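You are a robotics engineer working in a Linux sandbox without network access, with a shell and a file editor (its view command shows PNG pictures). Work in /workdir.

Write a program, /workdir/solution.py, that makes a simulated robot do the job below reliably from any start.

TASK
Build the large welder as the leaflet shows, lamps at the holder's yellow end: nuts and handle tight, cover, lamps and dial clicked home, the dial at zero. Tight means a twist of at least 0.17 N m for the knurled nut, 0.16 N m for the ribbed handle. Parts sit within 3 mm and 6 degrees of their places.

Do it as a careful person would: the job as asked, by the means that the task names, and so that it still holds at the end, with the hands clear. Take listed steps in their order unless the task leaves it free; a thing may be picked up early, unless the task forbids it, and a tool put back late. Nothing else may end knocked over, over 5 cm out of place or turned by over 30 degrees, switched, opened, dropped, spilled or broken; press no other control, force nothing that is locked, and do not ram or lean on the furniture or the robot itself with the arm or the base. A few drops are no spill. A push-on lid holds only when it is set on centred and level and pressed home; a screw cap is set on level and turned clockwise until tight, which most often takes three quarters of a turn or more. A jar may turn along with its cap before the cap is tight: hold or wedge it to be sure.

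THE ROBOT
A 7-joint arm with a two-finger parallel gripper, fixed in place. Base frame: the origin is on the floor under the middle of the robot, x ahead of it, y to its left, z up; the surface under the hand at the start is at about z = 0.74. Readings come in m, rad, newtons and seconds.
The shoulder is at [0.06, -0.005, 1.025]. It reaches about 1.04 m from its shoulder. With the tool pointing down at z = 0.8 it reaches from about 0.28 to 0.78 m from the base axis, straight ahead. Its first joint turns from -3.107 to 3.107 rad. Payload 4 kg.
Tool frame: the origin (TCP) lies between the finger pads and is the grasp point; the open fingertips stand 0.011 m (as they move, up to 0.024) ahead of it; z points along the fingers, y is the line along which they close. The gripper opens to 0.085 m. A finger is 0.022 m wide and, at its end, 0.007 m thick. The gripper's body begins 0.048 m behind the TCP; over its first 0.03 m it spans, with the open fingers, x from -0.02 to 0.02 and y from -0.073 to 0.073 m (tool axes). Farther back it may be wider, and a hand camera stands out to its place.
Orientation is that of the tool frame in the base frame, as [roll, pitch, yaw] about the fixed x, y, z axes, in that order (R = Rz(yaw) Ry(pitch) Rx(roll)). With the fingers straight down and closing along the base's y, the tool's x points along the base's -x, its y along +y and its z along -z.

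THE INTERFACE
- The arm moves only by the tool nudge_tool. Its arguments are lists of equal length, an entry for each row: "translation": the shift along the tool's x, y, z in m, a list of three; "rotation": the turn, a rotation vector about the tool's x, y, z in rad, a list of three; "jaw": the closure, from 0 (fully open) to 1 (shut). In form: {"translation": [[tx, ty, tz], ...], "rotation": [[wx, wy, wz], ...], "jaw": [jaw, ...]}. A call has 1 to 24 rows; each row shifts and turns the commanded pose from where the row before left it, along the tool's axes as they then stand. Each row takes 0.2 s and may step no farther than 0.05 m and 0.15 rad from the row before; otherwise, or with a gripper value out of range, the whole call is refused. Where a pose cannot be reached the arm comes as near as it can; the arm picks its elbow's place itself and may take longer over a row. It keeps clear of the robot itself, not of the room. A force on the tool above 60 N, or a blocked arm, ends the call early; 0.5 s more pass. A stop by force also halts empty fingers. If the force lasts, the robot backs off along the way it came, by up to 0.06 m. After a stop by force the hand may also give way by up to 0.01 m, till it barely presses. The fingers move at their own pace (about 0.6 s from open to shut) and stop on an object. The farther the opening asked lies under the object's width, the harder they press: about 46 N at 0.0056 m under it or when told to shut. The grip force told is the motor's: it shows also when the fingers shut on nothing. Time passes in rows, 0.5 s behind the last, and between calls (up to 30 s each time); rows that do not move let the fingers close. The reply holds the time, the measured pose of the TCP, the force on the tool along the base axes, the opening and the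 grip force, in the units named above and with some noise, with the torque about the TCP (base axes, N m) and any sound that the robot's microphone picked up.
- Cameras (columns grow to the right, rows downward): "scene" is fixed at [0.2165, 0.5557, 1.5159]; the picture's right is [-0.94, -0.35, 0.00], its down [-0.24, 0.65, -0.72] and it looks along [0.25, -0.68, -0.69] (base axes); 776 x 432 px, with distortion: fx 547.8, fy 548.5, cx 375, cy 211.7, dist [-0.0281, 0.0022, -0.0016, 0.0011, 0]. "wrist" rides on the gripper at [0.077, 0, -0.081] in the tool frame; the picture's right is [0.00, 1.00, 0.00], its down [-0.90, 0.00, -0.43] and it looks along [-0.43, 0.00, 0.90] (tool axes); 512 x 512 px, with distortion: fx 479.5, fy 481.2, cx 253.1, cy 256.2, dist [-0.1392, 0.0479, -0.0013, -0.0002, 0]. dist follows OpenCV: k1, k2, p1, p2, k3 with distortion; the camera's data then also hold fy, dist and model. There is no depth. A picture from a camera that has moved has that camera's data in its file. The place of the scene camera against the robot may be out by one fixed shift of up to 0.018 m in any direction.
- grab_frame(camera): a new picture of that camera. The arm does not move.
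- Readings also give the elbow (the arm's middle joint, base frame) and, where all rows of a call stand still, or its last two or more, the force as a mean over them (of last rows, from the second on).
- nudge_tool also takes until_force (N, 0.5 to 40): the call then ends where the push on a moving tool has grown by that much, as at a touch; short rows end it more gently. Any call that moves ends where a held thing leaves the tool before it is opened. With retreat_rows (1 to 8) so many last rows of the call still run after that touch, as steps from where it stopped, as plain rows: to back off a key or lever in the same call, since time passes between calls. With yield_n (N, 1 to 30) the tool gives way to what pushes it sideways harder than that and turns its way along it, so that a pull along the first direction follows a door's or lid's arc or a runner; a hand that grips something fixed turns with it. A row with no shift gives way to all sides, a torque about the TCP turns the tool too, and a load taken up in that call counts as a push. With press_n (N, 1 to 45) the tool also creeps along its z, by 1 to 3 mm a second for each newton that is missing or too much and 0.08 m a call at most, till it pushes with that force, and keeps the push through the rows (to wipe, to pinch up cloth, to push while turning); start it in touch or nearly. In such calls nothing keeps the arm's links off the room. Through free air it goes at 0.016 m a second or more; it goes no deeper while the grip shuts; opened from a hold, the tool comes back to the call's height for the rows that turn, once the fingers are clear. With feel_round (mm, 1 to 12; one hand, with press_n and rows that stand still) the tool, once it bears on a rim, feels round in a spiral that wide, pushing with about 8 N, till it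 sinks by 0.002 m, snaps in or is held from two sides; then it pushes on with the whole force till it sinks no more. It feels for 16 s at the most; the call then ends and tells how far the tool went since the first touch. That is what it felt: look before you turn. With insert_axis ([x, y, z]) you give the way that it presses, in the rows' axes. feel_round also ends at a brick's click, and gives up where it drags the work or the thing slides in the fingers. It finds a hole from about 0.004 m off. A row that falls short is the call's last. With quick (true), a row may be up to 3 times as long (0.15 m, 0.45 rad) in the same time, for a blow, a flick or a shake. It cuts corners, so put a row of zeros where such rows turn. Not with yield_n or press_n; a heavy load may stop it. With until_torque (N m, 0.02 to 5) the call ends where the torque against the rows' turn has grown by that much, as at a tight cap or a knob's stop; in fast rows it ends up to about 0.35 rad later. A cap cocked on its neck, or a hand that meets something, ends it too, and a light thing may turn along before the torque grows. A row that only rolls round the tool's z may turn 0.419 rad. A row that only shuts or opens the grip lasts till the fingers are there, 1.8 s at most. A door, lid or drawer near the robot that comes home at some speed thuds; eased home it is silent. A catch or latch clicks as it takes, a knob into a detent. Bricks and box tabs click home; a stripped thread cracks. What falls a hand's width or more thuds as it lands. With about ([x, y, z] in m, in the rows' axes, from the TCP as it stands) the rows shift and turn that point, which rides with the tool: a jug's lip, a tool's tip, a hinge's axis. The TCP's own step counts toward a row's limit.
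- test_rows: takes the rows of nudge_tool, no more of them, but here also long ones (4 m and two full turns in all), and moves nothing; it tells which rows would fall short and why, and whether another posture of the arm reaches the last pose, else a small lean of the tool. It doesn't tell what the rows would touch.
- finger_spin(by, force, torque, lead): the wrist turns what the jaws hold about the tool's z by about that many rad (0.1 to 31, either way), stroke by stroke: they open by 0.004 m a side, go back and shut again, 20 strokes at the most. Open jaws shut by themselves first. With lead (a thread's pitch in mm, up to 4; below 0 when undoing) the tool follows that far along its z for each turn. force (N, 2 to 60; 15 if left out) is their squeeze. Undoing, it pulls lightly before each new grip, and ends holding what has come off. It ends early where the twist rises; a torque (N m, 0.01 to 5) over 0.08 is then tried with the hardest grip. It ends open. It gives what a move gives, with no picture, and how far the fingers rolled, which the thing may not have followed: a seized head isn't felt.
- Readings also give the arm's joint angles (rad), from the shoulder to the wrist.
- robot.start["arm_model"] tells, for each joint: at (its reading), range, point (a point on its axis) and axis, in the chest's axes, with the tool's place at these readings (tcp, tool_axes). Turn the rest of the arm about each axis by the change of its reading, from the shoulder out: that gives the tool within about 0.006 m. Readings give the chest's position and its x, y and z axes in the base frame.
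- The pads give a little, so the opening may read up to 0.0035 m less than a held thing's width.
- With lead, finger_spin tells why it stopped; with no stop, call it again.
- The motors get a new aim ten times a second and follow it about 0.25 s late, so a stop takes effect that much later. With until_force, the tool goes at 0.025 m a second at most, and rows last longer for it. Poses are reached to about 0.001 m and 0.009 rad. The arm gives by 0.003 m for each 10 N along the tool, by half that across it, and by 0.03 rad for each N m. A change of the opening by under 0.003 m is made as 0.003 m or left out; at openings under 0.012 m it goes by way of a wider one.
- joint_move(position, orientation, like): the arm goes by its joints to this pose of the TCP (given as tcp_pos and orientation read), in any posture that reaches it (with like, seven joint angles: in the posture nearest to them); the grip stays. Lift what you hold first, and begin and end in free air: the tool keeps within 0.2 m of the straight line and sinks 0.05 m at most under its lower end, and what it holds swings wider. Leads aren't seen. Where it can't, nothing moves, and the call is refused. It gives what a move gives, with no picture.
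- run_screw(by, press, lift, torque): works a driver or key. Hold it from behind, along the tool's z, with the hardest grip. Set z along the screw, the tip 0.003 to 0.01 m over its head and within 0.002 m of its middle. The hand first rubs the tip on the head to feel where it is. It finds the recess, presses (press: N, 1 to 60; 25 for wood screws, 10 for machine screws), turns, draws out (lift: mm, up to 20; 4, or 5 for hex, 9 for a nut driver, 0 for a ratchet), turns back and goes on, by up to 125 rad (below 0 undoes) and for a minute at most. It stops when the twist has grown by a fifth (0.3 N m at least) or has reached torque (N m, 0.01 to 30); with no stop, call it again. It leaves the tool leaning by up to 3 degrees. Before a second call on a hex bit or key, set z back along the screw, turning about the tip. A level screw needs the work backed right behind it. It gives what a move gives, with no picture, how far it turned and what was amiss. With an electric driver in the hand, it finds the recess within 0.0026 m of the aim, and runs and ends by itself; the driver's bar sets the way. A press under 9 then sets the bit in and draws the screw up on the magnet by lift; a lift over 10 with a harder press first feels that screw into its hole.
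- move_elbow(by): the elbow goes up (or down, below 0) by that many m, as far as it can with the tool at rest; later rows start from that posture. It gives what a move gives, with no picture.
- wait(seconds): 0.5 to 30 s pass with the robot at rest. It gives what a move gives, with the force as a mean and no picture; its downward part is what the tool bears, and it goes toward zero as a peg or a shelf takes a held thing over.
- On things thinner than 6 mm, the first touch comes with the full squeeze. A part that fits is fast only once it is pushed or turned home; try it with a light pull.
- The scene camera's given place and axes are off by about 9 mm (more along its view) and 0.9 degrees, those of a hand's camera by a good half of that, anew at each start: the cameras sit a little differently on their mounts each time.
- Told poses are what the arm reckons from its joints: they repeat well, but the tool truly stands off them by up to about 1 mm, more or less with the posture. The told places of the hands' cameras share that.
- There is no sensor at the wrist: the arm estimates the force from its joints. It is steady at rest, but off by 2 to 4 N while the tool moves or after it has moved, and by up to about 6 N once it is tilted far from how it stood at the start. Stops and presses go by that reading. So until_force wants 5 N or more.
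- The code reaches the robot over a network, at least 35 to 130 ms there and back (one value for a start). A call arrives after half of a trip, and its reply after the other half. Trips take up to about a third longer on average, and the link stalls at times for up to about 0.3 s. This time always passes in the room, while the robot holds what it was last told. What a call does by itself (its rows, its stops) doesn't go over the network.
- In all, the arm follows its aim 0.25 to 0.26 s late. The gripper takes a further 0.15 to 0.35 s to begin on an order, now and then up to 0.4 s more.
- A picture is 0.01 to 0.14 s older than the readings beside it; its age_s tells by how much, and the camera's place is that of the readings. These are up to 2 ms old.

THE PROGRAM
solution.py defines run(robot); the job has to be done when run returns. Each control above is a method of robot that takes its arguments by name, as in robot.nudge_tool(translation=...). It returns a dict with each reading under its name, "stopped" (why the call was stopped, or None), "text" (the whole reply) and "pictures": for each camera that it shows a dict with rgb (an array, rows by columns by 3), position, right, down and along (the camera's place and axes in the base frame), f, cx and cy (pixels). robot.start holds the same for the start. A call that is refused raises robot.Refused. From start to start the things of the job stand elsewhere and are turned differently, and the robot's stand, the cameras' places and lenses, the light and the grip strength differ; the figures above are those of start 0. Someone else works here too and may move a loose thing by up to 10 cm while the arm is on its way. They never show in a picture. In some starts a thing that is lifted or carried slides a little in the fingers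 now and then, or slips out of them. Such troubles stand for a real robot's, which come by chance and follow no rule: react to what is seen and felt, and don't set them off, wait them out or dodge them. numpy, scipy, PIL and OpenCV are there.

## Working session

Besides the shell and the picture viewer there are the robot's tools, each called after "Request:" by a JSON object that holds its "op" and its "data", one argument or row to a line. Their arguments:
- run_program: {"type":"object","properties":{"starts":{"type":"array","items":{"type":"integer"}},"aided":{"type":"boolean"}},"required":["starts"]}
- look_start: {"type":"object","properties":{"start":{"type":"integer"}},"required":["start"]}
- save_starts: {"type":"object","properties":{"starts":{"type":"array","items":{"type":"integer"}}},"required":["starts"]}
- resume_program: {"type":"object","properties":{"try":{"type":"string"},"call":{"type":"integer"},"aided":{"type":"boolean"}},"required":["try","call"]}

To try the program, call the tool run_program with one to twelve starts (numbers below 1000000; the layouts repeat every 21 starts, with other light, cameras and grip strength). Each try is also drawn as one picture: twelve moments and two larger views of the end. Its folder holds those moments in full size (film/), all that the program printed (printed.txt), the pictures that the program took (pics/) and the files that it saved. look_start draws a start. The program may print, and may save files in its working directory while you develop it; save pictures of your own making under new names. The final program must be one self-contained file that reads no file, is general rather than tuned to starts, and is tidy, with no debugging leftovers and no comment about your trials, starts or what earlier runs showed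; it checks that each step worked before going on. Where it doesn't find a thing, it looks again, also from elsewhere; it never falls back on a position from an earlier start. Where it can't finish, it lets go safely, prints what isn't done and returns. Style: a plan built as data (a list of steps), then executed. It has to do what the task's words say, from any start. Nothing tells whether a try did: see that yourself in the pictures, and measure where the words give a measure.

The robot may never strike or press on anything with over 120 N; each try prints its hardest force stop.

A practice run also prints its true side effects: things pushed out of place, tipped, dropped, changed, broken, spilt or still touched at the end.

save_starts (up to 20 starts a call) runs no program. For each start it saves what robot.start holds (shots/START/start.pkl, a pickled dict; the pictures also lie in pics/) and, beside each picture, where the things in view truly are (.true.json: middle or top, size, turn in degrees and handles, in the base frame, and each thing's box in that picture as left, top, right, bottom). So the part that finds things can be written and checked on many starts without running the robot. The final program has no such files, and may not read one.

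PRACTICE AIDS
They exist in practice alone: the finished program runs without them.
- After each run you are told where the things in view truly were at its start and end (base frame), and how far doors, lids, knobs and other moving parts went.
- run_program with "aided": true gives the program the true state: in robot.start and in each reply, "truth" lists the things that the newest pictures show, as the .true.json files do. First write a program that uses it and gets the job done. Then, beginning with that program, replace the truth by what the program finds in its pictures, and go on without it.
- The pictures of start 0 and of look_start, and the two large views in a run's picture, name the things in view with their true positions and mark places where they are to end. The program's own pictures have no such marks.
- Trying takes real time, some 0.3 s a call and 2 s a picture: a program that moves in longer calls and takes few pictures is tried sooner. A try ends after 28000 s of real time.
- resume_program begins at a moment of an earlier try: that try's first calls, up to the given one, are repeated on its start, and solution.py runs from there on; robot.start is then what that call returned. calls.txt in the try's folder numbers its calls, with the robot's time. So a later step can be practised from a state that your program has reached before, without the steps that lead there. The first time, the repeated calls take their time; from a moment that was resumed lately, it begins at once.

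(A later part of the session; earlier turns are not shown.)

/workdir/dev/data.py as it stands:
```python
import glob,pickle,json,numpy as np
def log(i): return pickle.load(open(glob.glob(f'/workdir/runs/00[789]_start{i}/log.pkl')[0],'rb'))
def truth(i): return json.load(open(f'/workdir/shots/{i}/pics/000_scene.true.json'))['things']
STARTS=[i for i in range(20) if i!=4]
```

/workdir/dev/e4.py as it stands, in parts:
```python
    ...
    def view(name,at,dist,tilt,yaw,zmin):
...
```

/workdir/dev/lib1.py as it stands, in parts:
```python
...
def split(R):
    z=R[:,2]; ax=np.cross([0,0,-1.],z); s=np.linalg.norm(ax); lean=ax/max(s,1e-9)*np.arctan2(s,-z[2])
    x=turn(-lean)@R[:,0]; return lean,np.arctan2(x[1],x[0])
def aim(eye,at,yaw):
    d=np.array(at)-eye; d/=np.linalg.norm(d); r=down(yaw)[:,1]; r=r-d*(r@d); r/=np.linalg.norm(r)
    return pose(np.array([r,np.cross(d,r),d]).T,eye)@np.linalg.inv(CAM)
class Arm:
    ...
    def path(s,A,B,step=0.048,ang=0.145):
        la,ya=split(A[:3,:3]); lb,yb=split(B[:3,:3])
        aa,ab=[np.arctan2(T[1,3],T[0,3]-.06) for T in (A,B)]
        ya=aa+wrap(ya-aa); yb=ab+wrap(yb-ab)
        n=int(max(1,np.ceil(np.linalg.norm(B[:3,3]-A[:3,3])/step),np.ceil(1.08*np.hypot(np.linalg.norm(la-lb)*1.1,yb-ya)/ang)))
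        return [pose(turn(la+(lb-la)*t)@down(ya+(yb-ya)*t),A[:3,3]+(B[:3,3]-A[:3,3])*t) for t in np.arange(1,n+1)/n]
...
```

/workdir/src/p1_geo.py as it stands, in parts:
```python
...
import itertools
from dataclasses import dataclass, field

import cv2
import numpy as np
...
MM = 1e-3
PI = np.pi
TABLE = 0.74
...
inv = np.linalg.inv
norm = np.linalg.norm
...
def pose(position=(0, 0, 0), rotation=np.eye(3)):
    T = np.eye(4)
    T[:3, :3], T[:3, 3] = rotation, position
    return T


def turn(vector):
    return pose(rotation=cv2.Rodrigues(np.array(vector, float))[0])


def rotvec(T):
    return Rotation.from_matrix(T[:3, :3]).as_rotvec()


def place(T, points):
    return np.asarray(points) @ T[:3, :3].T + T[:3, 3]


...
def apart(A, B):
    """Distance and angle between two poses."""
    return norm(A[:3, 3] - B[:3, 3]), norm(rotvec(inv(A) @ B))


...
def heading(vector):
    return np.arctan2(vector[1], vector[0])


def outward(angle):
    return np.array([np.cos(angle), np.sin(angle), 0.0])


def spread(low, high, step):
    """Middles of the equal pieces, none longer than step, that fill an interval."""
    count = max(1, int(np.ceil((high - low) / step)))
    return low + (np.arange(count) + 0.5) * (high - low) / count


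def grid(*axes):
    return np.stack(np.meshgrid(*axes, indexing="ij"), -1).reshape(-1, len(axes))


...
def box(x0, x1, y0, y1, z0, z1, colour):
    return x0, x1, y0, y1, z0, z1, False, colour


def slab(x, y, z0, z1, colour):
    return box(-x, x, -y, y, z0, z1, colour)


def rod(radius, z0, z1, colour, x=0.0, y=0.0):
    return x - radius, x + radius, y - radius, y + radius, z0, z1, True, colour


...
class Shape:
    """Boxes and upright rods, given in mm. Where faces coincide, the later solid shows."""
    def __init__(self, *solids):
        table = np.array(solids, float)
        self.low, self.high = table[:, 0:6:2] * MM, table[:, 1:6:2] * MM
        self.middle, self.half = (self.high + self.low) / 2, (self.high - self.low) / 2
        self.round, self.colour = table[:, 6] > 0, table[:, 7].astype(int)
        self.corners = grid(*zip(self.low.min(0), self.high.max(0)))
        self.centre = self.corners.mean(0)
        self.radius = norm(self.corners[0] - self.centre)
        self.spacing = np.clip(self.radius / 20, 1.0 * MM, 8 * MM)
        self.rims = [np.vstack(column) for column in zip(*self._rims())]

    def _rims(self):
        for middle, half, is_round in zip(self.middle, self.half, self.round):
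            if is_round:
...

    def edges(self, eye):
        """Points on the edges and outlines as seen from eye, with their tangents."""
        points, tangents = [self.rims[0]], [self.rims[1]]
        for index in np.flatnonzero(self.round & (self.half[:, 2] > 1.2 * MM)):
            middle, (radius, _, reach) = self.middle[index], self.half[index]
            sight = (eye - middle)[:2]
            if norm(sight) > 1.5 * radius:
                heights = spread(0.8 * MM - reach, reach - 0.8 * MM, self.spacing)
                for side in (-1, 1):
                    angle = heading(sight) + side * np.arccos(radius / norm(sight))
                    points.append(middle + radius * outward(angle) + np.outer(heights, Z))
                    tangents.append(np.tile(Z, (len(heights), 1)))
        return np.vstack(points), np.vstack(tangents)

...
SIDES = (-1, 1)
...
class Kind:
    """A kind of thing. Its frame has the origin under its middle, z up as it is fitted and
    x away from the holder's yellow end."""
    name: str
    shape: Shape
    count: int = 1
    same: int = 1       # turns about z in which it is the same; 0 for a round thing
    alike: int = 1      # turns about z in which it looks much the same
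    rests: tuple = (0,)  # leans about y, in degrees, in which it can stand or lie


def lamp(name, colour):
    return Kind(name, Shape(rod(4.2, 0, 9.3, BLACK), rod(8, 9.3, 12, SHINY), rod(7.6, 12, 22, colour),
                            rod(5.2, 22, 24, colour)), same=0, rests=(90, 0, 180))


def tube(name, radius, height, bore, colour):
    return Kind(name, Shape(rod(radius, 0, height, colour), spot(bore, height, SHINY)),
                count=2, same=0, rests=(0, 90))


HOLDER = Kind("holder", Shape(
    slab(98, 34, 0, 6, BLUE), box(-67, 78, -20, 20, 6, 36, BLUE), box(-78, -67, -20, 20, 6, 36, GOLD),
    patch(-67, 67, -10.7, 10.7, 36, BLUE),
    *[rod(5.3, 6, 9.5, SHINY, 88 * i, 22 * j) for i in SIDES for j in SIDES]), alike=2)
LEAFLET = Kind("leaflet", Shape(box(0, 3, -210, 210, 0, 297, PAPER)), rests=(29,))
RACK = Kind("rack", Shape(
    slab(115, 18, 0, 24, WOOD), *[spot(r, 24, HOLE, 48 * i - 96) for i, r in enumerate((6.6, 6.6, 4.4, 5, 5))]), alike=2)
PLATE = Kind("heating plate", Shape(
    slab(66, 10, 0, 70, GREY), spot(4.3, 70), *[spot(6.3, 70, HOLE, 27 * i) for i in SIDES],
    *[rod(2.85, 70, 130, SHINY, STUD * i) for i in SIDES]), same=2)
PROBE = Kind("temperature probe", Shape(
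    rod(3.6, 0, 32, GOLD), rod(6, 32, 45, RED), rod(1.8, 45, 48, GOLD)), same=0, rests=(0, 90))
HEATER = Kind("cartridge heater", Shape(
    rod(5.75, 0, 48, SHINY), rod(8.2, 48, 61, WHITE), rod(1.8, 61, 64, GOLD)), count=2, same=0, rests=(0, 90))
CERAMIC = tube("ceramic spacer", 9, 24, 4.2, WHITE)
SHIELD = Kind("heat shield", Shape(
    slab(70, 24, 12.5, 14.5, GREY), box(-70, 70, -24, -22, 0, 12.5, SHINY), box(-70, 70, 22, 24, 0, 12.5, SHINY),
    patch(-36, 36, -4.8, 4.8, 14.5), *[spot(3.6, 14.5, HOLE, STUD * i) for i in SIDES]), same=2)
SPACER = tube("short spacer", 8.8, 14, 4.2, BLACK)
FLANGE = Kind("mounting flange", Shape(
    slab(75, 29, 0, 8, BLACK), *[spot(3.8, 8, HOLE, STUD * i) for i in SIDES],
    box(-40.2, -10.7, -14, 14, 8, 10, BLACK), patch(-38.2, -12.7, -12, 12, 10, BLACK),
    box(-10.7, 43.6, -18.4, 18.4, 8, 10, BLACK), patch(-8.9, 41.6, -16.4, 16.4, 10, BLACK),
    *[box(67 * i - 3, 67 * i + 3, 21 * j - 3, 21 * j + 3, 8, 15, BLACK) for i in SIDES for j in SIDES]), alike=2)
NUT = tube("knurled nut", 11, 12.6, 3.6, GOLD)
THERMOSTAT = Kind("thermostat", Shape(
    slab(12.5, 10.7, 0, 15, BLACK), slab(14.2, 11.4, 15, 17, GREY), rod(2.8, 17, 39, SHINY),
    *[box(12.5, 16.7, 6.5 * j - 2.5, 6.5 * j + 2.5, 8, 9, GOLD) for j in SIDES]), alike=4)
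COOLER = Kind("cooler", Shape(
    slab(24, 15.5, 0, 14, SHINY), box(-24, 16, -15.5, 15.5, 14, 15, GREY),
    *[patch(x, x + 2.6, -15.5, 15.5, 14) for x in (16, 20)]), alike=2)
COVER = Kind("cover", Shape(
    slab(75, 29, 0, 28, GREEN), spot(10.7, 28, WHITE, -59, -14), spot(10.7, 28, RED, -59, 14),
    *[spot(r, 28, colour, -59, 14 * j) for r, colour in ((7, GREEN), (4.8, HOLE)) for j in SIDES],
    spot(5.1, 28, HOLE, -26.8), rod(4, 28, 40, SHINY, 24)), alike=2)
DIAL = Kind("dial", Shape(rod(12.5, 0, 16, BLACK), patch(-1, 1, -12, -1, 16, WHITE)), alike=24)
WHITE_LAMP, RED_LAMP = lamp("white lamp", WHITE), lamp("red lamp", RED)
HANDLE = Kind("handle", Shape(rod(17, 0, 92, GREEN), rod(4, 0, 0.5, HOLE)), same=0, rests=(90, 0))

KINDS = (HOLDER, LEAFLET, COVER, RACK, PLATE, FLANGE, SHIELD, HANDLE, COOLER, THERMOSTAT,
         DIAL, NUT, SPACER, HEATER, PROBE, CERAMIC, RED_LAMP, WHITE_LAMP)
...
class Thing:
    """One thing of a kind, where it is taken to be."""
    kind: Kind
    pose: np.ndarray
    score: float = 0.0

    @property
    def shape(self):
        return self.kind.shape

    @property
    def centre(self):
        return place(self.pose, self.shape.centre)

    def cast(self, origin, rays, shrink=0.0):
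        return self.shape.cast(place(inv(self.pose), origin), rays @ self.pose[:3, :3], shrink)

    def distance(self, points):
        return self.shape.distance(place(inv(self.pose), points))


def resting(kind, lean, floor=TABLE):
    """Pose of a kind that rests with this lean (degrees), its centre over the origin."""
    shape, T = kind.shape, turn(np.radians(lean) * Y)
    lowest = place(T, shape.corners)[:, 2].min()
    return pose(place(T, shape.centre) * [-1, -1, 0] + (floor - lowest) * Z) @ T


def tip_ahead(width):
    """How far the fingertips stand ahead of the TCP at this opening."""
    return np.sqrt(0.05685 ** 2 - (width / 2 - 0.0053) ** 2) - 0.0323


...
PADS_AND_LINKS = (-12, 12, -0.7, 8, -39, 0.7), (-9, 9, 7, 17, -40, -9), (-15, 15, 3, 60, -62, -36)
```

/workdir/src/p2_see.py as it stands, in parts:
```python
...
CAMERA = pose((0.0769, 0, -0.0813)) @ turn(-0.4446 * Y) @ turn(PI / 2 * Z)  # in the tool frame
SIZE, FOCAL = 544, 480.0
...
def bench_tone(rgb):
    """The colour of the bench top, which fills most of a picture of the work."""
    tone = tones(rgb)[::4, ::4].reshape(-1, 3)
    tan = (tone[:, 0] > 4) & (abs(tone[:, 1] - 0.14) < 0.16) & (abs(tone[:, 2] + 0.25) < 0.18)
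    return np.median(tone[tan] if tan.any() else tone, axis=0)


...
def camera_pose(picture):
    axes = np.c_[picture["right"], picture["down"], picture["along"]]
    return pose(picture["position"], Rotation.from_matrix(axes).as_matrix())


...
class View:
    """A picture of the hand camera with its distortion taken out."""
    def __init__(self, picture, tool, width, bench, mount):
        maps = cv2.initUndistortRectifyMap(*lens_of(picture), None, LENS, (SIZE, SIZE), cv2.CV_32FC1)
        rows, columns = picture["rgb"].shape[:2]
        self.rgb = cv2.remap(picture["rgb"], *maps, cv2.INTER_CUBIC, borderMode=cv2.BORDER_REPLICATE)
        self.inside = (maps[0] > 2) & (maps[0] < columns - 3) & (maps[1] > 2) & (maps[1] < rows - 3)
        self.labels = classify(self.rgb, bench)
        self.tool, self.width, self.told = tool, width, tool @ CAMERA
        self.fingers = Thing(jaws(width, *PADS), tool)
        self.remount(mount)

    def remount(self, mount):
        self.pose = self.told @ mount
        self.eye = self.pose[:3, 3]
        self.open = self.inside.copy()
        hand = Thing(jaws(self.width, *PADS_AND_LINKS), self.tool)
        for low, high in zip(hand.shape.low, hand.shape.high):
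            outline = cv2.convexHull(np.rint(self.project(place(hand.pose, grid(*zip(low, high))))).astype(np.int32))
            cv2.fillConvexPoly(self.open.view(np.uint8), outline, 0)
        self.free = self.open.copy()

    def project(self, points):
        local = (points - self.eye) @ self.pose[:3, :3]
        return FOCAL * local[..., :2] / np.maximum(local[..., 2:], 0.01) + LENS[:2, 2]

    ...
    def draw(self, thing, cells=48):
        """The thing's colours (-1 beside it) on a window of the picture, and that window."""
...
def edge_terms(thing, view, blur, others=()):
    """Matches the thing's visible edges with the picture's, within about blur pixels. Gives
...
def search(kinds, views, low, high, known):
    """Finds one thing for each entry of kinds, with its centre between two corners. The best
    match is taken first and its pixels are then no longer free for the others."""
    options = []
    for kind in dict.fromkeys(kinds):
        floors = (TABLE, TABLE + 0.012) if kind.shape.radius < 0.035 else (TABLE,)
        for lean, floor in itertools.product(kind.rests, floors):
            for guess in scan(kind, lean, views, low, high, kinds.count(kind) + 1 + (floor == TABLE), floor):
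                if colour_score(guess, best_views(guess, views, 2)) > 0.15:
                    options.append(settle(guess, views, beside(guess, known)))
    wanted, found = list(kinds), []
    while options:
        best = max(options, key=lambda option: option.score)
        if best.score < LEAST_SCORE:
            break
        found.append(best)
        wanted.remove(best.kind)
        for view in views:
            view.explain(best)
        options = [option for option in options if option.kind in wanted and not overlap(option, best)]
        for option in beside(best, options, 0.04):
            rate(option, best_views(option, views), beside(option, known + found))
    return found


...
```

```bash
cd /workdir/src; python3 - <<'EOF'
s=open('p1_geo.py').read()
s=s.replace('''    def edges(self, eye):''','''    @cached_property
    def wires(self):
        """Points that cage the shape, close enough together for finding collisions."""
        points = [np.zeros((0, 3))]
        for middle, half, is_round in zip(self.middle, self.half, self.round):
            lines = [np.linspace(-h, h, 2 + int(h / max(2 * MM, self.radius / 40))) for h in half]
            if is_round:
                ring = np.array([outward(a) for a in spread(0, 2 * PI, 0.53)]) * half
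                points += [middle + ring + z * Z for z in lines[2]]
                continue
            for axis in range(3):
                points.append(middle + grid(*(lines[k] if k == axis else (-half[k], half[k]) for k in range(3))))
        return np.vstack(points)

    def edges(self, eye):''')
s=s.replace('''        self.rims = [np.vstack(column) for column in zip(*self._rims())]

    def _rims(self):
''','''
    @cached_property
    def rims(self):
        """Points on the edges that don't depend on the point of view, with their tangents."""
        return [np.vstack(column) for column in zip(*self._rims())]

    def _rims(self):
''')
s=s.replace("from dataclasses import dataclass, field\n","from dataclasses import dataclass\nfrom functools import cached_property, lru_cache\n")
i=s.index('def tip_ahead'); 
s=s[:i]+'''def gap(one, other, enough):
    """The distance between two things, or enough where they are farther apart than that."""
    for a, b in ((one, other), (other, one)):
        if a.distance([b.centre])[0] > b.shape.radius + enough:
            return enough
    for a, b in ((one, other), (other, one)):
        points = place(inv(a.pose) @ b.pose, b.shape.wires)
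        points = points[((points > a.shape.corners[0] - enough) & (points < a.shape.corners[-1] + enough)).all(1)]
        if len(points):
            enough = min(enough, a.shape.distance(points).min())
    return enough


def tip_ahead(width):
    """How far the fingertips stand ahead of the TCP at this opening."""
    return np.sqrt(0.05685 ** 2 - (width / 2 - 0.0053) ** 2) - 0.0323


# Boxes of a finger: x, y outward from its gripping face, z from its tip.
PADS = (-10.4, 11, 1.7, 6.85, -37, -2.9), (-10.4, 0, 0, 1.7, -37, -4.5), (-6, 6, 0, 1.7, -12, 0)
SHADE = (-12, 12, -0.7, 8, -39, 0.7), (-9, 9, 7, 17, -40, -6), (-15, 15, 3, 60, -62, -36)
BULK = ((-11, 11, 0, 7, -38, -3), (-9.7, 9.7, 0, 7, -4, -1.2), (-7.5, 7.5, 0, 7, -2, 0),
        (-8, 8, 7, 15, -38, -6), (-14, 14, 3, 24, -50, -30), (-20, 20, 3, 38, -70, -44))
PALM = Kind("palm", Shape(slab(20, 73, -85, -48, BLACK), rod(46, -150, -78, BLACK),
                          box(35, 100, -47, 47, -140, -70, BLACK), box(-63, -40, -28, 28, -125, -88, BLACK)))
WRIST = Kind("wrist", Shape(rod(48, -350, -150, WHITE)))


@lru_cache(200)
def jaws(width, boxes):
    """Both fingers in the tool frame."""
    tip, inner = tip_ahead(width) / MM, width / 2 / MM
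    return Kind("fingers", Shape(*[
        box(x0, x1, *sorted((side * (inner + y0), side * (inner + y1))), tip + z0, tip + z1, BLACK)
        for x0, x1, y0, y1, z0, z1 in boxes for side in SIDES]))
'''
s=s.replace('''    rests: tuple = (0,)  # leans about y, in degrees, in which it can stand or lie
''','''    rests: tuple = (0,)  # leans about y, in degrees, in which it can stand or lie
    hold: tuple = ()    # mm: height of the gripping point, how far the tips may pass it, widths across y and x
''')
s=s.replace("same=0, rests=(90, 0, 180))","same=0, rests=(90, 0, 180), hold=(18, 6, 15.6))")
s=s.replace("def tube(name, radius, height, bore, colour):","def tube(name, radius, height, bore, colour, hold):").replace("count=2, same=0, rests=(0, 90))\n\n\nHOLDER","count=2, same=0, rests=(0, 90), hold=(*hold, 2 * radius))\n\n\nHOLDER")
s=s.replace("for i in SIDES]), same=2)\nPROBE","for i in SIDES]), same=2, hold=(64, 16, 20))\nPROBE")
s=s.replace("48, GOLD)), same=0, rests=(0, 90))","48, GOLD)), same=0, rests=(0, 90), hold=(41, 7, 12))")
s=s.replace("64, GOLD)), count=2, same=0, rests=(0, 90))","64, GOLD)),\n    count=2, same=0, rests=(0, 90), hold=(57, 7, 16.4))")
s=s.replace('9, 24, 4.2, WHITE)','9, 24, 4.2, WHITE, hold=(18, 12))').replace('8.8, 14, 4.2, BLACK)','8.8, 14, 4.2, BLACK, hold=(10, 7))').replace('11, 12.6, 3.6, GOLD)','11, 12.6, 3.6, GOLD, hold=(9.5, 6))')
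s=s.replace("for i in SIDES]), same=2)\nSPACER","for i in SIDES]),\n    same=2, hold=(11, 8, 48))\nSPACER")
s=s.replace("for j in SIDES]), alike=2)\nNUT","for j in SIDES]),\n    alike=2, hold=(6, 5, 58))\nNUT")
s=s.replace("for j in SIDES]), alike=4)","for j in SIDES]),\n    alike=4, hold=(14, 9, 22.8))")
s=s.replace("for x in (16, 20)]), alike=2)","for x in (16, 20)]), alike=2, hold=(11, 6, 31, 48))")
s=s.replace("SHINY, 24)), alike=2)","SHINY, 24)), alike=2, hold=(20, 13, 58))")
s=s.replace("16, WHITE)), alike=24)","16, WHITE)),\n            alike=24, hold=(12, 9, 25))")
s=s.replace("same=0, rests=(90, 0))","\n              same=0, rests=(90, 0, 180), hold=(56, 16, 34))").replace("HOLE)), \n","HOLE)),\n")
s=s.replace('''    score: float = 0.0
''','''    score: float = 0.0
    loose: bool = True
''')
open('p1_geo.py','w').write(s)
s=open('p2_see.py').read()
s=s.replace("jaws(width, *PADS)","jaws(width, PADS)").replace("jaws(self.width, *PADS_AND_LINKS)","jaws(self.width, SHADE)")
s=s.replace('''        floors = (TABLE, TABLE + 0.012) if kind.shape.radius < 0.035 else (TABLE,)''','''        floors = (TABLE, TABLE + 0.01) if kind.shape.radius < 0.035 else (TABLE,)''')
open('p2_see.py','w').write(s)
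EOF
cat > p3_arm.py <<'EOF'


# ---------------------------------------------------------------- the arm

SHOULDER = np.array([0.06, 0.0, 1.025])
UPPER, FORE, HAND = 0.4208, 0.3143, 0.3095
OPEN = 0.085
FLIP = turn(PI * X)
JOINT_LOW, JOINT_HIGH = np.array([[-2.5, -0.5, 0, 0.22, -2.5, 0.12, -2.55], [2.5, 2.0, 0, 2.42, 2.5, 1.96, 2.55]])


class Trouble(Exception):
    """Something that the present attempt can't get past."""


def joints_for(tool):
    """Joint angles with the elbow straight up, or None where the pose isn't within easy reach."""
    wrist = tool[:3, 3] - HAND * tool[:3, 2] - SHOULDER
    bend = (wrist @ wrist - UPPER ** 2 - FORE ** 2) / (2 * UPPER * FORE)
    if abs(bend) >= 1:
        return None
    base, elbow = heading(wrist), np.arccos(bend)
    lift = np.arctan2(norm(wrist[:2]), wrist[2]) - np.arctan2(FORE * np.sin(elbow), UPPER + FORE * bend)
    M = turn(-(lift + elbow) * Y) @ turn(-base * Z) @ tool
    joints = np.array([base, lift, 0, elbow, -heading(M[:, 2]), np.arccos(np.clip(M[2, 2], -1, 1)),
                       np.arctan2(M[2, 1], M[2, 0])])
    return joints if np.all((joints >= JOINT_LOW) & (joints <= JOINT_HIGH)) else None


def tool_for(q):
    return (pose(SHOULDER) @ turn(q[0] * Z) @ turn(q[1] * Y) @ pose(UPPER * Z) @ turn(q[3] * Y) @ pose(FORE * Z)
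            @ turn(-q[4] * Z) @ turn(q[5] * Y) @ pose(HAND * Z) @ turn((PI - q[6]) * Z))


def between(A, B, share):
    return pose(A[:3, 3] + share * (B - A)[:3, 3], (A @ turn(share * rotvec(inv(A) @ B)))[:3, :3])


def straight(A, B, step):
    distance, angle = apart(A, B)
    count = max(1, int(np.ceil(max(distance / step, angle / min(0.14, 8 * step)))))
    return [between(A, B, (k + 1) / count) for k in range(count)]


def raised(T, height):
    return pose(height * Z) @ T


def backed(tool, distance):
    return tool @ pose(-distance * Z)


def gazing(target, yaw, tilt, distance):
    """The tool pose that centres target in the picture, the camera leaning out on the side yaw."""
    return pose(target) @ turn(yaw * Z) @ turn(tilt * Y) @ FLIP @ turn(PI / 2 * Z) @ pose(-distance * Z) @ inv(CAMERA)


def within_reach(tool):
    """The pose, or one shifted as little as needed toward the middle of the arm's range."""
    way = outward(heading(tool[:3, 3] - SHOULDER))
    for shift in sorted(np.arange(-0.3, 0.15, 0.015), key=abs):
        if joints_for(pose(shift * way) @ tool) is not None:
            return pose(shift * way) @ tool
    return None


class Arm:
    """The robot's controls, in terms of poses in the base frame."""

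    def __init__(self, robot):
        self.robot, self.reading = robot, robot.start
        self.aim, self.agreed = self.tool, 1
        self.opening = min(OPEN, self.width)

    @property
    def tool(self):
        return pose(self.reading["tcp_pos"], Rotation.from_euler("xyz", self.reading["orientation"]).as_matrix())

    @property
    def width(self):
        return self.reading["gripper_width"]

    @property
    def force(self):
        return np.array(self.reading["wrist_force"])

    def call(self, control, **arguments):
        """Runs a control that may leave the tool somewhere else than planned."""
        self.reading = getattr(self.robot, control)(**arguments)
        self.aim, self.agreed = self.tool, 0
        return self.reading

    def follow(self, poses, **options):
        """Moves through the poses, a row for each; False if it was stopped on the way."""
        for first in range(0, len(poses), 24):
            chain = [self.aim] + poses[first:first + 24]
            steps = [inv(a) @ b for a, b in zip(chain, chain[1:])]
            self.reading = self.robot.nudge_tool(
                translation=[step[:3, 3].tolist() for step in steps],
                rotation=[rotvec(step).tolist() for step in steps],
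                jaw=[float(1 - self.opening / OPEN)] * len(steps), **options)
            self.aim = chain[-1]
            distance, angle = apart(self.tool, self.aim)
            if self.reading["stopped"] or distance > 0.008 or angle > 0.06:
                log("stop", self.reading["text"][:300], off(self.tool, self.aim))  #DEV
                self.aim, self.agreed = self.tool, 0
                return False
        return True

    def move(self, goal, step=0.01, rest=0, **options):
        return self.follow(straight(self.aim, goal, step) + [goal] * rest, **options)

    def take_bearings(self):
        """At rest in free air: draws the remembered command toward the measured pose."""
        self.agreed += 1
        self.aim = between(self.aim, self.tool, 1 / min(self.agreed, 6))

    def set_jaws(self, opening):
        self.opening = float(np.clip(opening, 0, OPEN))
        self.follow([self.aim] * 2)

    def swing(self, goal):
        """Goes to a pose by the joints, into the posture with the elbow up; False if refused."""
        try:
            self.call("joint_move", position=goal[:3, 3].tolist(), like=joints_for(goal).tolist(),
                      orientation=Rotation.from_matrix(goal[:3, :3]).as_euler("xyz").tolist())
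        except self.robot.Refused as refusal:
            log("refused", refusal)  #DEV
            return False
        if apart(self.tool, goal)[0] < 0.003:
            self.aim, self.agreed = goal, 6
        return True

    def unwind(self):
        """From any posture to the one with the elbow up and the camera facing outward."""
        side = heading(self.tool[:3, 3] - SHOULDER)
        home = tool_for([side, 0.1, 0, 1.6, 0, PI - 1.7, 0])
        for _ in range(4):
            if self.swing(home) and abs(self.reading["joint angles"][2]) < 0.4:
                return
            self.move(pose(tool_for([side, 0, 0, 1.65, 0, PI - 1.65, 0])[:3, 3], self.aim[:3, :3]), 0.04)
            self.call("move_elbow", by=0.2)
        raise Trouble("the arm can't get into its working posture")


# ---------------------------------------------------------------- keeping clear

@dataclass
class Grip:
    """The tool's pose in a part's frame, and the part's width between the pads."""
    tool: np.ndarray
    width: float

    @property
    def opening(self):
        return min(OPEN, self.width + 0.012)


def hand_at(tool, width):
    return [Thing(kind, tool) for kind in (jaws(round(width, 3), BULK), PALM, WRIST)]


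def headroom(movers):
    """Height of the lowest point of these things above the bench."""
    return min((mover.shape.wires @ mover.pose[2, :3]).min() + mover.pose[2, 3] for mover in movers) - TABLE


def clearance(movers, things, enough):
    for mover, thing in itertools.product(movers, things):
        if enough > 0 and norm(mover.centre - thing.centre) < mover.shape.radius + thing.shape.radius + enough:
            enough = gap(mover, thing, enough)
    return enough


def route(start, goal, width, things, load=None):
    """Rows from start to goal that keep clear, as low as may be and slower near things.
    load is a thing in the hand, its pose given in the tool frame."""
    def room(tool):
        movers = hand_at(tool, width) + ([Thing(load.kind, tool @ load.pose)] if load else [])
        return clearance(movers, things, min(0.05, headroom(movers)))

    ends = [(end, min(room(end), 0.02)) for end in (start, goal)]

    def leg(A, B):
        qa, qb = joints_for(A), joints_for(B)
        by_joints = qa is not None and qb is not None and max(abs(qb - qa)) > 0.45
        rows, share = [A], 0.0

        def at(t):
            return tool_for(qa + t * (qb - qa)) if by_joints else between(A, B, t)

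        while share < 1:
            free = room(rows[-1])
            if free < min(0.02, *(0.6 * own + 0.15 * apart(rows[-1], end)[0] - 0.002 for end, own in ends)):
                return None
            distance, angle = apart(at(share), at(share + 0.01))
            pace = np.clip(0.008 + 0.8 * free, 0.008, 0.046)
            share = min(1, share + 0.01 / max(distance / pace, angle / min(0.135, 5 * pace), 1e-6))
            rows += straight(rows[-1], at(share), 0.049)
        return rows[1:]

    top = max(start[2, 3], goal[2, 3])
    for rise in (None, 0, 0.03, 0.06, 0.1, 0.15, 0.2, 0.26):
        stops = [] if rise is None else [within_reach(raised(T, top + rise - T[2, 3])) for T in (start, goal)]
        if any(stop is None for stop in stops):
            continue
        rows = []
        for A, B in itertools.pairwise([start, *stops, goal]):
            piece = leg(A, B) if max(apart(A, B)) > 1e-5 else []
            if piece is None:
                break
            rows += piece
        else:
            return rows
    return None


def plan_carry(part, goals, things, start, stroke=0.03, most_tilt=60):
    """The best grip that takes the part from where it lies to one of the goal poses, which it
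    enters from stroke above. Gives (grip, goal), or None."""
    height, deepest, *widths = np.array(part.kind.hold) * MM
    if part.kind.same == 0 or part.kind.alike > 4:
        sides = [(yaw, widths[0]) for yaw in np.arange(24) * PI / 12]
    else:
        sides = [(k * PI / 2, widths[k % 2]) for k in range(4) if k % 2 < len(widths)]
    here = joints_for(start)
    known = {}

    def reach(tool):
        key = ("reach", *np.round(tool, 4).ravel())
        if key not in known:
            known[key] = joints_for(tool) if tool[2, 2] < -0.4 and abs(tool[2, 1]) < 0.2 else None
        return known[key]

    def room(tool, grip, lift):
        key = ("room", *np.round(tool, 4).ravel())
        if key not in known:
            stances = [(tool, grip.width), (tool, grip.opening)]
            stances += [(backed(tool, d), grip.opening) for d in (0.015, 0.03, 0.045)]
            stances += [(raised(tool, d), grip.width) for d in (lift / 2, lift)]
            free = 0.007 if headroom(hand_at(tool, grip.width)) > 0.001 else -1
            for stance, width in stances:
                if free > 0:
                    free = clearance(hand_at(stance, width), things, free) if joints_for(stance) is not None else -1
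            known[key] = free
        return known[key]

    options = []
    for (yaw, width), tilt in itertools.product(sides, np.arange(-150, 151, 15)):
        base = pose(height * Z) @ turn(yaw * Z) @ turn(np.radians(tilt) * Y) @ FLIP @ pose(-tip_ahead(width) * Z)
        taking = reach(part.pose @ base)
        if taking is None:
            continue
        for goal in goals:
            tool = goal @ base
            lean = np.degrees(np.arccos(-tool[2, 2] * 0.999999))
            giving = reach(tool) if lean < most_tilt + 3 else None
            if giving is not None:
                leans = np.array([lean, np.degrees(np.arccos(-(part.pose @ base)[2, 2] * 0.999999))])
                cost = (leans / 25).sum() + np.square(leans / 45).sum() + 0.25 * norm(giving - taking) + 0.3 * (width > widths[0])
                cost += sum(max(0, abs(q[6]) - 1.7) + 3 * max(0, 0.6 - q[3]) for q in (taking, giving))
                options.append((cost + (0 if here is None else 0.1 * norm(taking - here)), base, width, goal))
    best, lowest = None, np.inf
    for cost, base, width, goal in sorted(options, key=lambda option: option[0]):
        for depth in np.linspace(deepest, 2.5 * MM, 5):
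            total = cost + 2 * (1 - depth / deepest)
            if total >= lowest:
                break
            grip = Grip(base @ pose(depth * Z), width)
            taking = room(part.pose @ grip.tool, grip, 0.03)
            giving = room(goal @ grip.tool, grip, stroke) if taking > 0.001 else -1
            total += 500 * (0.007 - taking) + 300 * max(0, 0.003 - giving)
            if giving > 0.0008 and total < lowest:
                best, lowest = (grip, goal), total
    return best
EOF
cat > /workdir/dev/off.py <<'EOF'
import sys,pickle,time,os
def log(*a): print(*a)
for f in ('p1_geo','p2_see','p3_arm','p4_job'):
    if os.path.exists(f'/workdir/src/{f}.py'): exec(compile(open(f'/workdir/src/{f}.py').read(),f'/workdir/src/{f}.py','exec'))
import data
from data import truth,STARTS
cv2.setNumThreads(1)
np.set_printoptions(precision=2,suppress=True,linewidth=170)
COL=np.array([(120,150,170),(200,60,20),(0,200,255),(0,200,0),(0,0,255),(0,0,0),(255,255,255),(200,150,200),(20,70,130)],np.uint8)
KIND={k.name:k for k in KINDS}
def load(i,mount=np.eye(4),names=('survey','calib')):
    L=data.log(i); b=bench_tone(L[12]['cam']['rgb'])
    d=np.mean([(camera_pose(l['cam'])@inv(CAMERA)-l['T'])[:3,3] for l in L[10:]],0)
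    return [View(l['cam'],pose(-d)@camera_pose(l['cam'])@inv(CAMERA),min(l['w'],.085),b,mount) for l in L if l['name'] in names],b
exec(open('/workdir/dev/draw.py').read())
def sheet(ims,n=4,name='a.png'):
    while len(ims)%n: ims=ims+[ims[0]*0]
    cv2.imwrite('/workdir/view/'+name,np.vstack([np.hstack(ims[i:i+n]) for i in range(0,len(ims),n)]))
EOF
cat > /workdir/dev/draw.py <<'EOF'
def over(view,things,im=None,k=1,col=(255,0,255)):
    im=cv2.resize(view.rgb[:,:,::-1],None,fx=k,fy=k,interpolation=cv2.INTER_CUBIC if k>=1 else cv2.INTER_AREA) if im is None else im
    for t in things:
        P=edge_terms(t,view,1,[o for o in things if o is not t])[0]
        for p in (view.project(P)+.5)*k-.5: cv2.circle(im,(int(p[0]*16),int(p[1]*16)),10,col,-1,cv2.LINE_AA,4)
    return im
def crop(view,t,size=200,others=(),m=1.25,dots=True):
    c=view.project(t.centre); h=m*t.shape.radius*FOCAL/((t.centre-view.eye)@view.pose[:3,2]); k=size/2/h
    im=cv2.warpAffine(view.rgb[:,:,::-1],np.array([[k,0,size/2-k*c[0]],[0,k,size/2-k*c[1]]]),(size,size),flags=cv2.INTER_CUBIC)
    im=(255*(im/255.)**.7).astype(np.uint8)
    if dots:
        for p in (view.project(edge_terms(t,view,1,others)[0])-c)*k+size/2: cv2.circle(im,(int(p[0]*16),int(p[1]*16)),11,(255,0,255),-1,cv2.LINE_AA,4)
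    return im
def txt(im,s,y=12): cv2.putText(im,s,(2,y),0,.4,(0,0,0),3,cv2.LINE_AA); cv2.putText(im,s,(2,y),0,.4,(0,255,255),1,cv2.LINE_AA); return im
def yawof(T): return np.degrees(heading(T[:3,0] if abs(T[2,2])>.5 else T[:3,2]))
def desc(t): return '%s (%.1f %.1f %.1f) yaw %.1f lean %.1f s %.2f'%(t.kind.name,*(t.centre*1000),yawof(t.pose),np.degrees(np.arccos(np.clip(t.pose[2,2],-1,1))),t.score)
def off(A,B): return '[%.1f %.1f %.1f | %.0f %.0f %.0f]'%(*((A-B)[:3,3]*1000),*(rotvec(A@inv(B))*1000))
def rel(A,B): D=inv(B)@A; return '[%.1f %.1f %.1f | %.0f %.0f %.0f]'%(*(D[:3,3]*1000),*(rotvec(D)*1000))
EOF
cd /workdir/dev; cat > t8.py <<'EOF'
from off import *
q=np.array([.3,.5,0,1.4,.4,1.1,-1.]); print(joints_for(tool_for(q)))
T=gazing(np.array([.6,0,.74]),0,.4446,.2); print(T,joints_for(T))
def kind_of(n):
    for k in KINDS:
        if all(w in n for w in k.name.split()): return k
for i in STARTS:
    F=[Thing(KIND[n],T,s) for n,T,s in pickle.load(open(f'found{i}.pkl','rb'))]; th=[F[0]]
    for g in truth(i):
        k=kind_of(g['name'])
        if k is None or k.name.endswith('lamp'): continue
        th.append(Thing(k,pose((*g['centre'][:2],0))@turn(np.radians(g['yaw'])*Z)@resting(k,0,g['foot_top_z'][0])))
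    th+=[f for f in F if not any(t.kind is f.kind for t in th)]
    s='';t0=time.time()
    for p in th[1:]:
        if not p.kind.hold: continue
        goals=[pose((F[0].centre[0],F[0].centre[1],.95))@turn(a*Z) for a in np.arange(24)*PI/12][::1 if p.kind.same==0 else 6]
        r=plan_carry(p,goals,[t for t in th if t is not p],tool_for([0,.1,0,1.6,0,1.4,0]))
        if r is None: s+=' NONE:'+desc(p)[:-7]+';'; continue
        T=p.pose@r[0].tool; lean=np.degrees(np.arccos(-T[2,2]*.99999))
        if lean>5: s+=' %s %.0f d%.1f;'%(p.kind.name[:7],lean,1000*(place(inv(r[0].tool),p.kind.hold[0]*MM*Z)[2]*-1+tip_ahead(r[0].width)))
    print(i,'%.0fs'%(time.time()-t0),s)
EOF
export OMP_NUM_THREADS=1 OPENBLAS_NUM_THREADS=1; python3 t8.py
```

```text
[ 0.3  0.5  0.   1.4  0.4  1.1 -1. ]
[[ 1.    0.    0.    0.61]
 [ 0.   -1.   -0.    0.  ]
 [ 0.    0.   -1.    0.84]
 [ 0.    0.    0.    1.  ]] [ 0.    0.76  0.    1.42  0.    0.96 -0.  ]
0 1s  cartrid 15 d7.0; knurled 15 d6.0; handle 30 d12.6; NONE:white lamp (738.7 -21.0 747.0) yaw 27.9 lean 90.0; NONE:red lamp (761.9 22.9 746.9) yaw 88.5 lean 90.0;
1 2s  short s 15 d7.0; NONE:short spacer (640.0 -198.0 747.0) yaw -46.0 lean 0.0; cooler 30 d6.0; knurled 15 d6.0; handle 45 d12.6; dial 45 d4.1; NONE:red lamp (643.2 -193.1 761.3) yaw -61.1 lean 90.0;
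2 2s  tempera 15 d7.0; short s 15 d7.0; short s 30 d5.9; cooler 30 d6.0; knurled 15 d6.0; handle 45 d9.3; white l 30 d4.3; dial 45 d5.7; NONE:red lamp (724.2 11.4 757.7) yaw 0.0 lean 0.0;
3 2s  thermos 15 d9.0; knurled 30 d5.1; handle 45 d9.3; dial 30 d7.4; white l 30 d3.4; NONE:red lamp (753.9 -37.2 746.4) yaw 138.1 lean 90.0;
5 1s  short s 15 d7.0; NONE:mounting flange (614.0 -674.0 747.5) yaw -15.0 lean 0.0; handle 30 d9.3; NONE:white lamp (744.4 -141.0 748.3) yaw -78.9 lean 90.0; NONE:red lamp (710.5 -7.4 747.0) yaw -130.6 lean 90.0; dial 15 d9.0;
6 1s  thermos 15 d9.0; NONE:handle (599.6 -536.9 755.1) yaw -124.1 lean 90.0; NONE:white lamp (710.0 -88.2 747.4) yaw -35.1 lean 90.0; NONE:red lamp (734.1 61.9 747.6) yaw -32.3 lean 90.0; dial 15 d9.0;
7 1s  NONE:thermostat (724.0 -414.0 759.5) yaw 42.0 lean 0.0; cooler 15 d6.0; knurled 15 d6.0; NONE:handle (662.9 -605.0 756.9) yaw -158.5 lean 90.0; white l 30 d2.5; dial 15 d9.0; NONE:red lamp (635.4 -113.9 747.3) yaw 158.3 lean 90.0;
8 2s  short s 15 d7.0; short s 30 d5.9; cooler 45 d5.1; knurled 15 d6.0; handle 30 d12.6; NONE:white lamp (747.3 -171.5 748.0) yaw -19.2 lean 90.0; dial 15 d7.4; NONE:red lamp (734.6 -88.1 747.9) yaw -54.8 lean 90.0;
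9 2s  cartrid 15 d7.0; knurled 15 d6.0; handle 30 d9.3; NONE:white lamp (729.1 -71.5 747.9) yaw -49.3 lean 90.0; dial 15 d7.4; NONE:red lamp (686.7 36.2 747.5) yaw -91.7 lean 90.0;
10 1s  short s 15 d7.0; cooler 45 d5.1; handle 30 d12.6; NONE:red lamp (646.6 3.9 747.9) yaw 80.8 lean 90.0; NONE:white lamp (713.3 -17.6 747.8) yaw -6.1 lean 90.0;
11 1s  knurled 15 d6.0; NONE:handle (604.6 -448.4 756.3) yaw 37.2 lean 90.0; white l 30 d4.3; dial 15 d9.0; NONE:red lamp (626.5 -86.1 747.4) yaw 93.6 lean 90.0;
12 1s  ceramic 15 d12.0; knurled 15 d6.0; handle 45 d5.9; NONE:white lamp (761.2 -167.4 747.6) yaw -47.7 lean 90.0; NONE:red lamp (689.1 -62.1 747.5) yaw -14.2 lean 90.0; dial 45 d5.8;
13 2s  NONE:short spacer (522.0 202.0 747.0) yaw 174.0 lean 0.0; NONE:ceramic spacer (646.0 159.0 752.0) yaw -80.0 lean 0.0; thermos 15 d9.0; NONE:handle (659.1 -389.2 755.3) yaw 35.7 lean 90.0; NONE:white lamp (752.4 13.1 748.4) yaw -13.0 lean 90.0; NONE:red lamp (633.6 70.8 747.5) yaw 107.9 lean 90.0;
14 1s  cartrid 15 d7.0; knurled 15 d6.0; handle 45 d12.6; dial 15 d9.0; NONE:white lamp (631.6 -32.8 747.3) yaw -171.8 lean 90.0; NONE:red lamp (636.9 28.1 746.5) yaw 87.0 lean 90.0;
15 1s  cartrid 15 d7.0; ceramic 15 d12.0; handle 30 d12.6; white l 30 d3.4; dial 15 d9.0;
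16 1s  NONE:handle (589.6 -700.2 755.1) yaw 44.2 lean 90.0; dial 45 d7.4; NONE:white lamp (700.1 -149.5 748.9) yaw -52.5 lean 90.0; NONE:red lamp (741.7 -62.6 744.5) yaw 103.5 lean 90.0;
17 1s  cartrid 15 d7.0; knurled 15 d6.0; NONE:cover (722.0 -343.0 760.0) yaw -117.0 lean 0.0; handle 45 d9.3; NONE:white lamp (689.8 -107.0 748.1) yaw -3.7 lean 90.0; dial 45 d7.4; NONE:red lamp (724.2 -39.9 752.0) yaw 0.0 lean 0.0;
18 1s  tempera 15 d7.0; ceramic 30 d12.0; short s 15 d7.0; ceramic 15 d12.0; short s 15 d7.0; handle 30 d16.0; dial 15 d7.4; NONE:red lamp (680.8 113.1 747.8) yaw 130.6 lean 90.0; NONE:white lamp (692.2 26.2 748.6) yaw -32.2 lean 90.0;
19 1s  ceramic 15 d12.0; short s 15 d7.0; cooler 15 d6.0; handle 45 d12.6; white l 30 d2.5; dial 30 d5.7; NONE:red lamp (755.8 -7.1 747.6) yaw 12.1 lean 90.0;
```

```bash
cd /workdir/src; python3 - <<'EOF'
s=open('p3_arm.py').read()
i=s.index('def plan_carry(')
s=s[:i]+'''def spun(T, count):
    return [T @ turn(2 * PI * k / count * Z) for k in range(count)]


def lean_of(tool):
    return np.degrees(np.arccos(np.clip(-tool[2, 2], -1, 1)))


def closings(part):
    """Lines along which the pads can close on a part: frame (y along the line), width, cost."""
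    kind = part.kind
    height, _, *widths = np.array(kind.hold) * MM
    if kind.same == 0:
        length = kind.shape.corners[-1, 2]
        lines = [(pose(height * Z), widths[0], 0)]
        if length < 0.03 and abs(part.pose[2, 2]) < 0.5:
            lines.append((pose(length / 2 * Z) @ turn(PI / 2 * X), length, 1.5))
        return lines
    frames = spun(pose(height * Z), 24 if kind.alike > 4 else 2 * len(widths))
    return [(frame, widths[k % len(widths)], 0.5 * (k % len(widths))) for k, frame in enumerate(frames)]


def stances(part):
    """Poses that the part may be taken in, with their costs: a round one is the same all
    round, and a flat-sided one rocks into line with slightly slanting pads."""
    if part.kind.same == 0:
        return [(T, 0) for T in spun(part.pose, 24)]
    up = part.kind.hold[0] * MM * Z
    return [(part.pose @ pose(up) @ turn(rock * X) @ pose(-up), 30 * abs(rock)) for rock in (0, 0.1, -0.1, 0.2, -0.2)]


def plan_carry(part, goals, things, start, stroke=0.03, most_lean=60):
    """The best way to take the part and bring it to one of the goal poses, which it enters from
    stroke above. Gives the tool's pose for taking it, the grip and the goal; or None."""
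    deepest, here, rooms = part.kind.hold[1] * MM, joints_for(start), {}

    def reachable(poses, base, limit):
        for T, cost in poses:
            tool = T @ base
            lean = lean_of(tool)
            joints = joints_for(tool) if lean < limit + 3 and abs(tool[2, 1]) < 0.28 else None
            if joints is not None:
                strain = max(0, abs(joints[6]) - 1.7) + 3 * max(0, 0.6 - joints[3]) + 3 * abs(tool[2, 1])
                yield T, joints, cost + strain + lean / 25 + (lean / 45) ** 2

    def room(tool, grip, lift):
        key = (tool.tobytes(), grip.opening)
        if key not in rooms:
            free = 0.006 if headroom(hand_at(tool, grip.width)[:2]) > 0.001 else -1
            for stance, width in [(tool, grip.opening), (tool, grip.width),
                                  *[(backed(tool, d), grip.opening) for d in (0.015, 0.03, 0.045)],
                                  *[(raised(tool, d), grip.width) for d in (lift / 2, lift)]]:
                if free > 0.0008:
                    free = clearance(hand_at(stance, width), things, free) if joints_for(stance) is not None else -1
            rooms[key] = free
        return rooms[key]

    options = []
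    for (frame, width, extra), tilt in itertools.product(closings(part), np.radians(np.arange(-180, 180, 15))):
        base = frame @ turn(tilt * Y) @ FLIP @ pose(-tip_ahead(width) * Z)
        takes = list(reachable(stances(part), base, 62))
        gives = list(reachable([(goal, 0) for goal in goals], base, most_lean)) if takes else []
        for (T, qt, taking), (goal, qg, giving) in itertools.product(takes, gives):
            travel = 0.25 * norm(qg - qt) + (0 if here is None else 0.1 * norm(qt - here))
            options.append((extra + taking + giving + travel, base, width, T, goal))
    pads = sorted((2 * (1 - depth / deepest) + 120 * abs(aside) + 1.0 * (play < 0.01), depth, aside, play)
                  for depth in np.linspace(deepest, 2.5 * MM, 5) for aside in (0, 0.004, -0.004, 0.007, -0.007)
                  for play in (0.012, 0.006) if depth > 0.5 * abs(aside))
    best, lowest = None, np.inf
    for cost, base, width, T, goal in sorted(options, key=lambda option: option[0]):
        for extra, depth, aside, play in pads:
            if cost + extra >= lowest or len(rooms) > 6000:
                break
            grip = Grip(base @ pose((aside, 0, depth)), width, min(OPEN, width + play))
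            taking = room(T @ grip.tool, grip, 0.03)
            giving = room(goal @ grip.tool, grip, stroke) if taking > 0.0008 else -1
            total = cost + extra + 500 * (0.006 - taking) + 300 * max(0, 0.003 - giving)
            if giving > 0.0008 and total < lowest:
                best, lowest = (T @ grip.tool, grip, goal), total
    return best
'''
s=s.replace('''    """The tool's pose in a part's frame, and the part's width between the pads."""
    tool: np.ndarray
    width: float

    @property
    def opening(self):
        return min(OPEN, self.width + 0.012)
''','''    """The tool's pose in a part's frame, the part's width, and the opening that passes it."""
    tool: np.ndarray
    width: float
    opening: float
''')
open('p3_arm.py','w').write(s)
s=open('p1_geo.py').read()
s=s.replace("hold=(14, 9, 22.8))","hold=(14, 9, 22.8))")
open('p1_geo.py','w').write(s)
EOF
cd ../dev; cat > t8.py <<'EOF'
from off import *
def kind_of(n):
    for k in KINDS:
        if all(w in n for w in k.name.split()): return k
def info(p,r):
    T,g,goal=r; c=place(inv(g.tool),p.kind.hold[0]*MM*Z)
    return ' %s %.0f/%.0f d%.1f u%.0f w%.0f+%.0f r%.0f;'%(p.kind.name[:7],lean_of(T),lean_of(goal@g.tool),1000*(tip_ahead(g.width)-c[2]),c[0]*1000,g.width*1000,(g.opening-g.width)*1000,np.degrees(T[2,1]))
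for i in [int(a) for a in sys.argv[1:]]:
    F=[Thing(KIND[n],T,s) for n,T,s in pickle.load(open(f'found{i}.pkl','rb'))]; th=[F[0]]
    for g in truth(i):
        k=kind_of(g['name'])
        if k is None or k.name.endswith('lamp'): continue
        th.append(Thing(k,pose((*g['centre'][:2],0))@turn(np.radians(g['yaw'])*Z)@resting(k,0,g['foot_top_z'][0])))
    for f in F:
        if not any(t.kind is f.kind for t in th):
            if f.kind.hold and abs(f.pose[2,2])<.5: f.pose=raised(f.pose,-headroom([f]))
            th.append(f)
    s='';t0=time.time(); order=[PLATE,PROBE,HEATER,CERAMIC,SHIELD,SPACER,FLANGE,NUT,THERMOSTAT,COOLER,COVER,DIAL,WHITE_LAMP,RED_LAMP,HANDLE]
    for p in sorted([t for t in th if t.kind in order],key=lambda t:order.index(t.kind)):
        th.remove(p); start=tool_for([0,.1,0,1.6,0,1.4,0])
        goals=spun(pose((F[0].centre[0],F[0].centre[1],.95))@turn(-PI/2*Z),24 if p.kind.same==0 else p.kind.same)
        r=plan_carry(p,goals,th,start)
        if r is None:
            s+=' STAGE'; lean=round(np.degrees(np.arccos(p.pose[2,2]*.9999))/90)*90
            goals=[pose((.45,.6,0))@turn(a*Z)@G for a in np.arange(12)*PI/6 for G in spun(resting(p.kind,lean),2 if lean==90 else 1)]
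            r=plan_carry(p,goals,th,start)
        if r is None: s+=' NONE:'+desc(p)[:-7]+';'; continue
        if lean_of(r[0])>20 or s.endswith('STAGE') or abs(r[0][2,1])>.05: s+=info(p,r)
    print(i,'%.0fs'%(time.time()-t0),s)
EOF
export OMP_NUM_THREADS=1 OPENBLAS_NUM_THREADS=1; (python3 t8.py 0 1 2 3 5 6 7 8 9 > o1.txt 2>&1 &  python3 t8.py 10 11 12 13 14 15 16 17 18 19 > o2.txt 2>&1; wait); cat o1.txt o2.txt
```

```text
0 1s  STAGE white l 0/0 d6.0 u-7 w24+12 r0; STAGE red lam 0/0 d6.0 u-0 w24+12 r0; handle 30/60 d12.6 u0 w34+12 r-0;
1 9s  STAGE NONE:short spacer (640.0 -198.0 747.0) yaw -46.0 lean 0.0; cooler 30/30 d6.0 u-0 w31+12 r0; dial 30/30 d4.1 u4 w25+12 r0; STAGE red lam 0/0 d6.0 u0 w16+12 r0; handle 45/45 d12.6 u0 w34+12 r-0;
2 4s  short s 30/30 d5.9 u-0 w18+12 r0; cooler 30/30 d6.0 u-0 w31+12 r0; STAGE dial 30/30 d5.7 u4 w25+12 r0; white l 30/60 d5.1 u-4 w16+12 r-0; STAGE NONE:red lamp (724.2 11.4 757.7) yaw 0.0 lean 0.0; handle 45/45 d12.6 u0 w34+12 r0;
3 1s  dial 30/30 d7.4 u-0 w25+12 r0; white l 30/60 d5.1 u-4 w16+12 r-0; red lam 30/60 d5.1 u-4 w16+12 r-0; handle 45/45 d12.6 u0 w34+12 r-0;
5 2s  mountin 60/60 d5.0 u-7 w58+12 r0; STAGE white l 0/0 d6.0 u0 w16+12 r0; STAGE NONE:red lamp (710.5 -7.4 747.7) yaw -130.6 lean 90.0; handle 30/60 d12.6 u0 w34+12 r-0;
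6 1s  STAGE white l 0/0 d6.0 u0 w16+12 r0; STAGE red lam 0/0 d6.0 u0 w16+12 r0; STAGE handle 15/0 d9.3 u0 w34+12 r15;
7 1s  thermos 11/0 d9.0 u0 w23+12 r11; white l 30/60 d5.1 u-4 w16+12 r-0; red lam 30/60 d5.1 u4 w16+12 r0; handle 33/60 d5.9 u0 w34+12 r15;
8 1s  cooler 45/45 d5.1 u0 w31+12 r0; STAGE white l 0/0 d6.0 u0 w16+12 r0; STAGE red lam 0/0 d6.0 u0 w16+12 r0; handle 30/60 d12.6 u0 w34+12 r-0;
9 1s  STAGE white l 0/0 d6.0 u-7 w16+12 r0; STAGE NONE:red lamp (686.7 36.2 747.7) yaw -91.7 lean 90.0; handle 30/60 d12.6 u0 w34+12 r-0;
10 1s  STAGE cooler 45/45 d5.1 u0 w48+12 r0; STAGE white l 0/0 d6.0 u0 w16+12 r0; STAGE red lam 0/0 d6.0 u7 w24+12 r0; handle 30/60 d12.6 u0 w34+12 r-0;
11 1s  white l 30/60 d5.1 u-4 w16+12 r-0; red lam 30/60 d5.1 u-7 w16+12 r-0; handle 33/60 d5.9 u-0 w34+12 r15;
12 1s  dial 45/45 d5.8 u-0 w25+12 r0; STAGE white l 15/15 d6.0 u-4 w16+12 r0; STAGE red lam 0/0 d6.0 u7 w16+12 r0; handle 60/30 d12.6 u0 w34+12 r-0;
13 1s  STAGE white l 0/0 d6.0 u0 w16+12 r0; STAGE red lam 0/0 d6.0 u-0 w24+12 r0; STAGE handle 0/0 d12.6 u0 w34+12 r0;
14 1s  white l 30/60 d5.1 u4 w16+12 r0; STAGE red lam 0/0 d6.0 u-0 w24+12 r0; handle 45/45 d12.6 u0 w34+12 r-0;
15 1s  white l 30/60 d6.0 u-7 w16+12 r-0; handle 30/60 d12.6 u0 w34+12 r-0;
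16 1s  STAGE dial 45/45 d9.0 u-4 w25+12 r0; STAGE white l 0/0 d6.0 u-7 w16+12 r0; red lam 30/60 d6.0 u-7 w16+12 r-0; STAGE NONE:handle (589.6 -700.2 756.4) yaw 44.2 lean 90.0;
17 4s  cover 6/0 d13.0 u0 w58+12 r-6; dial 45/45 d7.4 u-0 w25+12 r0; STAGE white l 0/0 d6.0 u7 w16+12 r0; STAGE NONE:red lamp (724.2 -39.9 752.0) yaw 0.0 lean 0.0; handle 45/45 d12.6 u0 w34+12 r-0;
18 2s  ceramic 30/30 d12.0 u0 w18+12 r0; STAGE NONE:white lamp (692.2 26.2 747.7) yaw -32.2 lean 90.0; red lam 30/60 d3.4 u0 w16+12 r-0; handle 30/30 d16.0 u-0 w34+12 r0;
19 1s  STAGE dial 30/30 d9.0 u-4 w25+12 r0; white l 30/60 d5.1 u-4 w16+12 r-0; STAGE red lam 0/0 d6.0 u-4 w16+12 r0; handle 45/45 d12.6 u0 w34+12 r-0;
```

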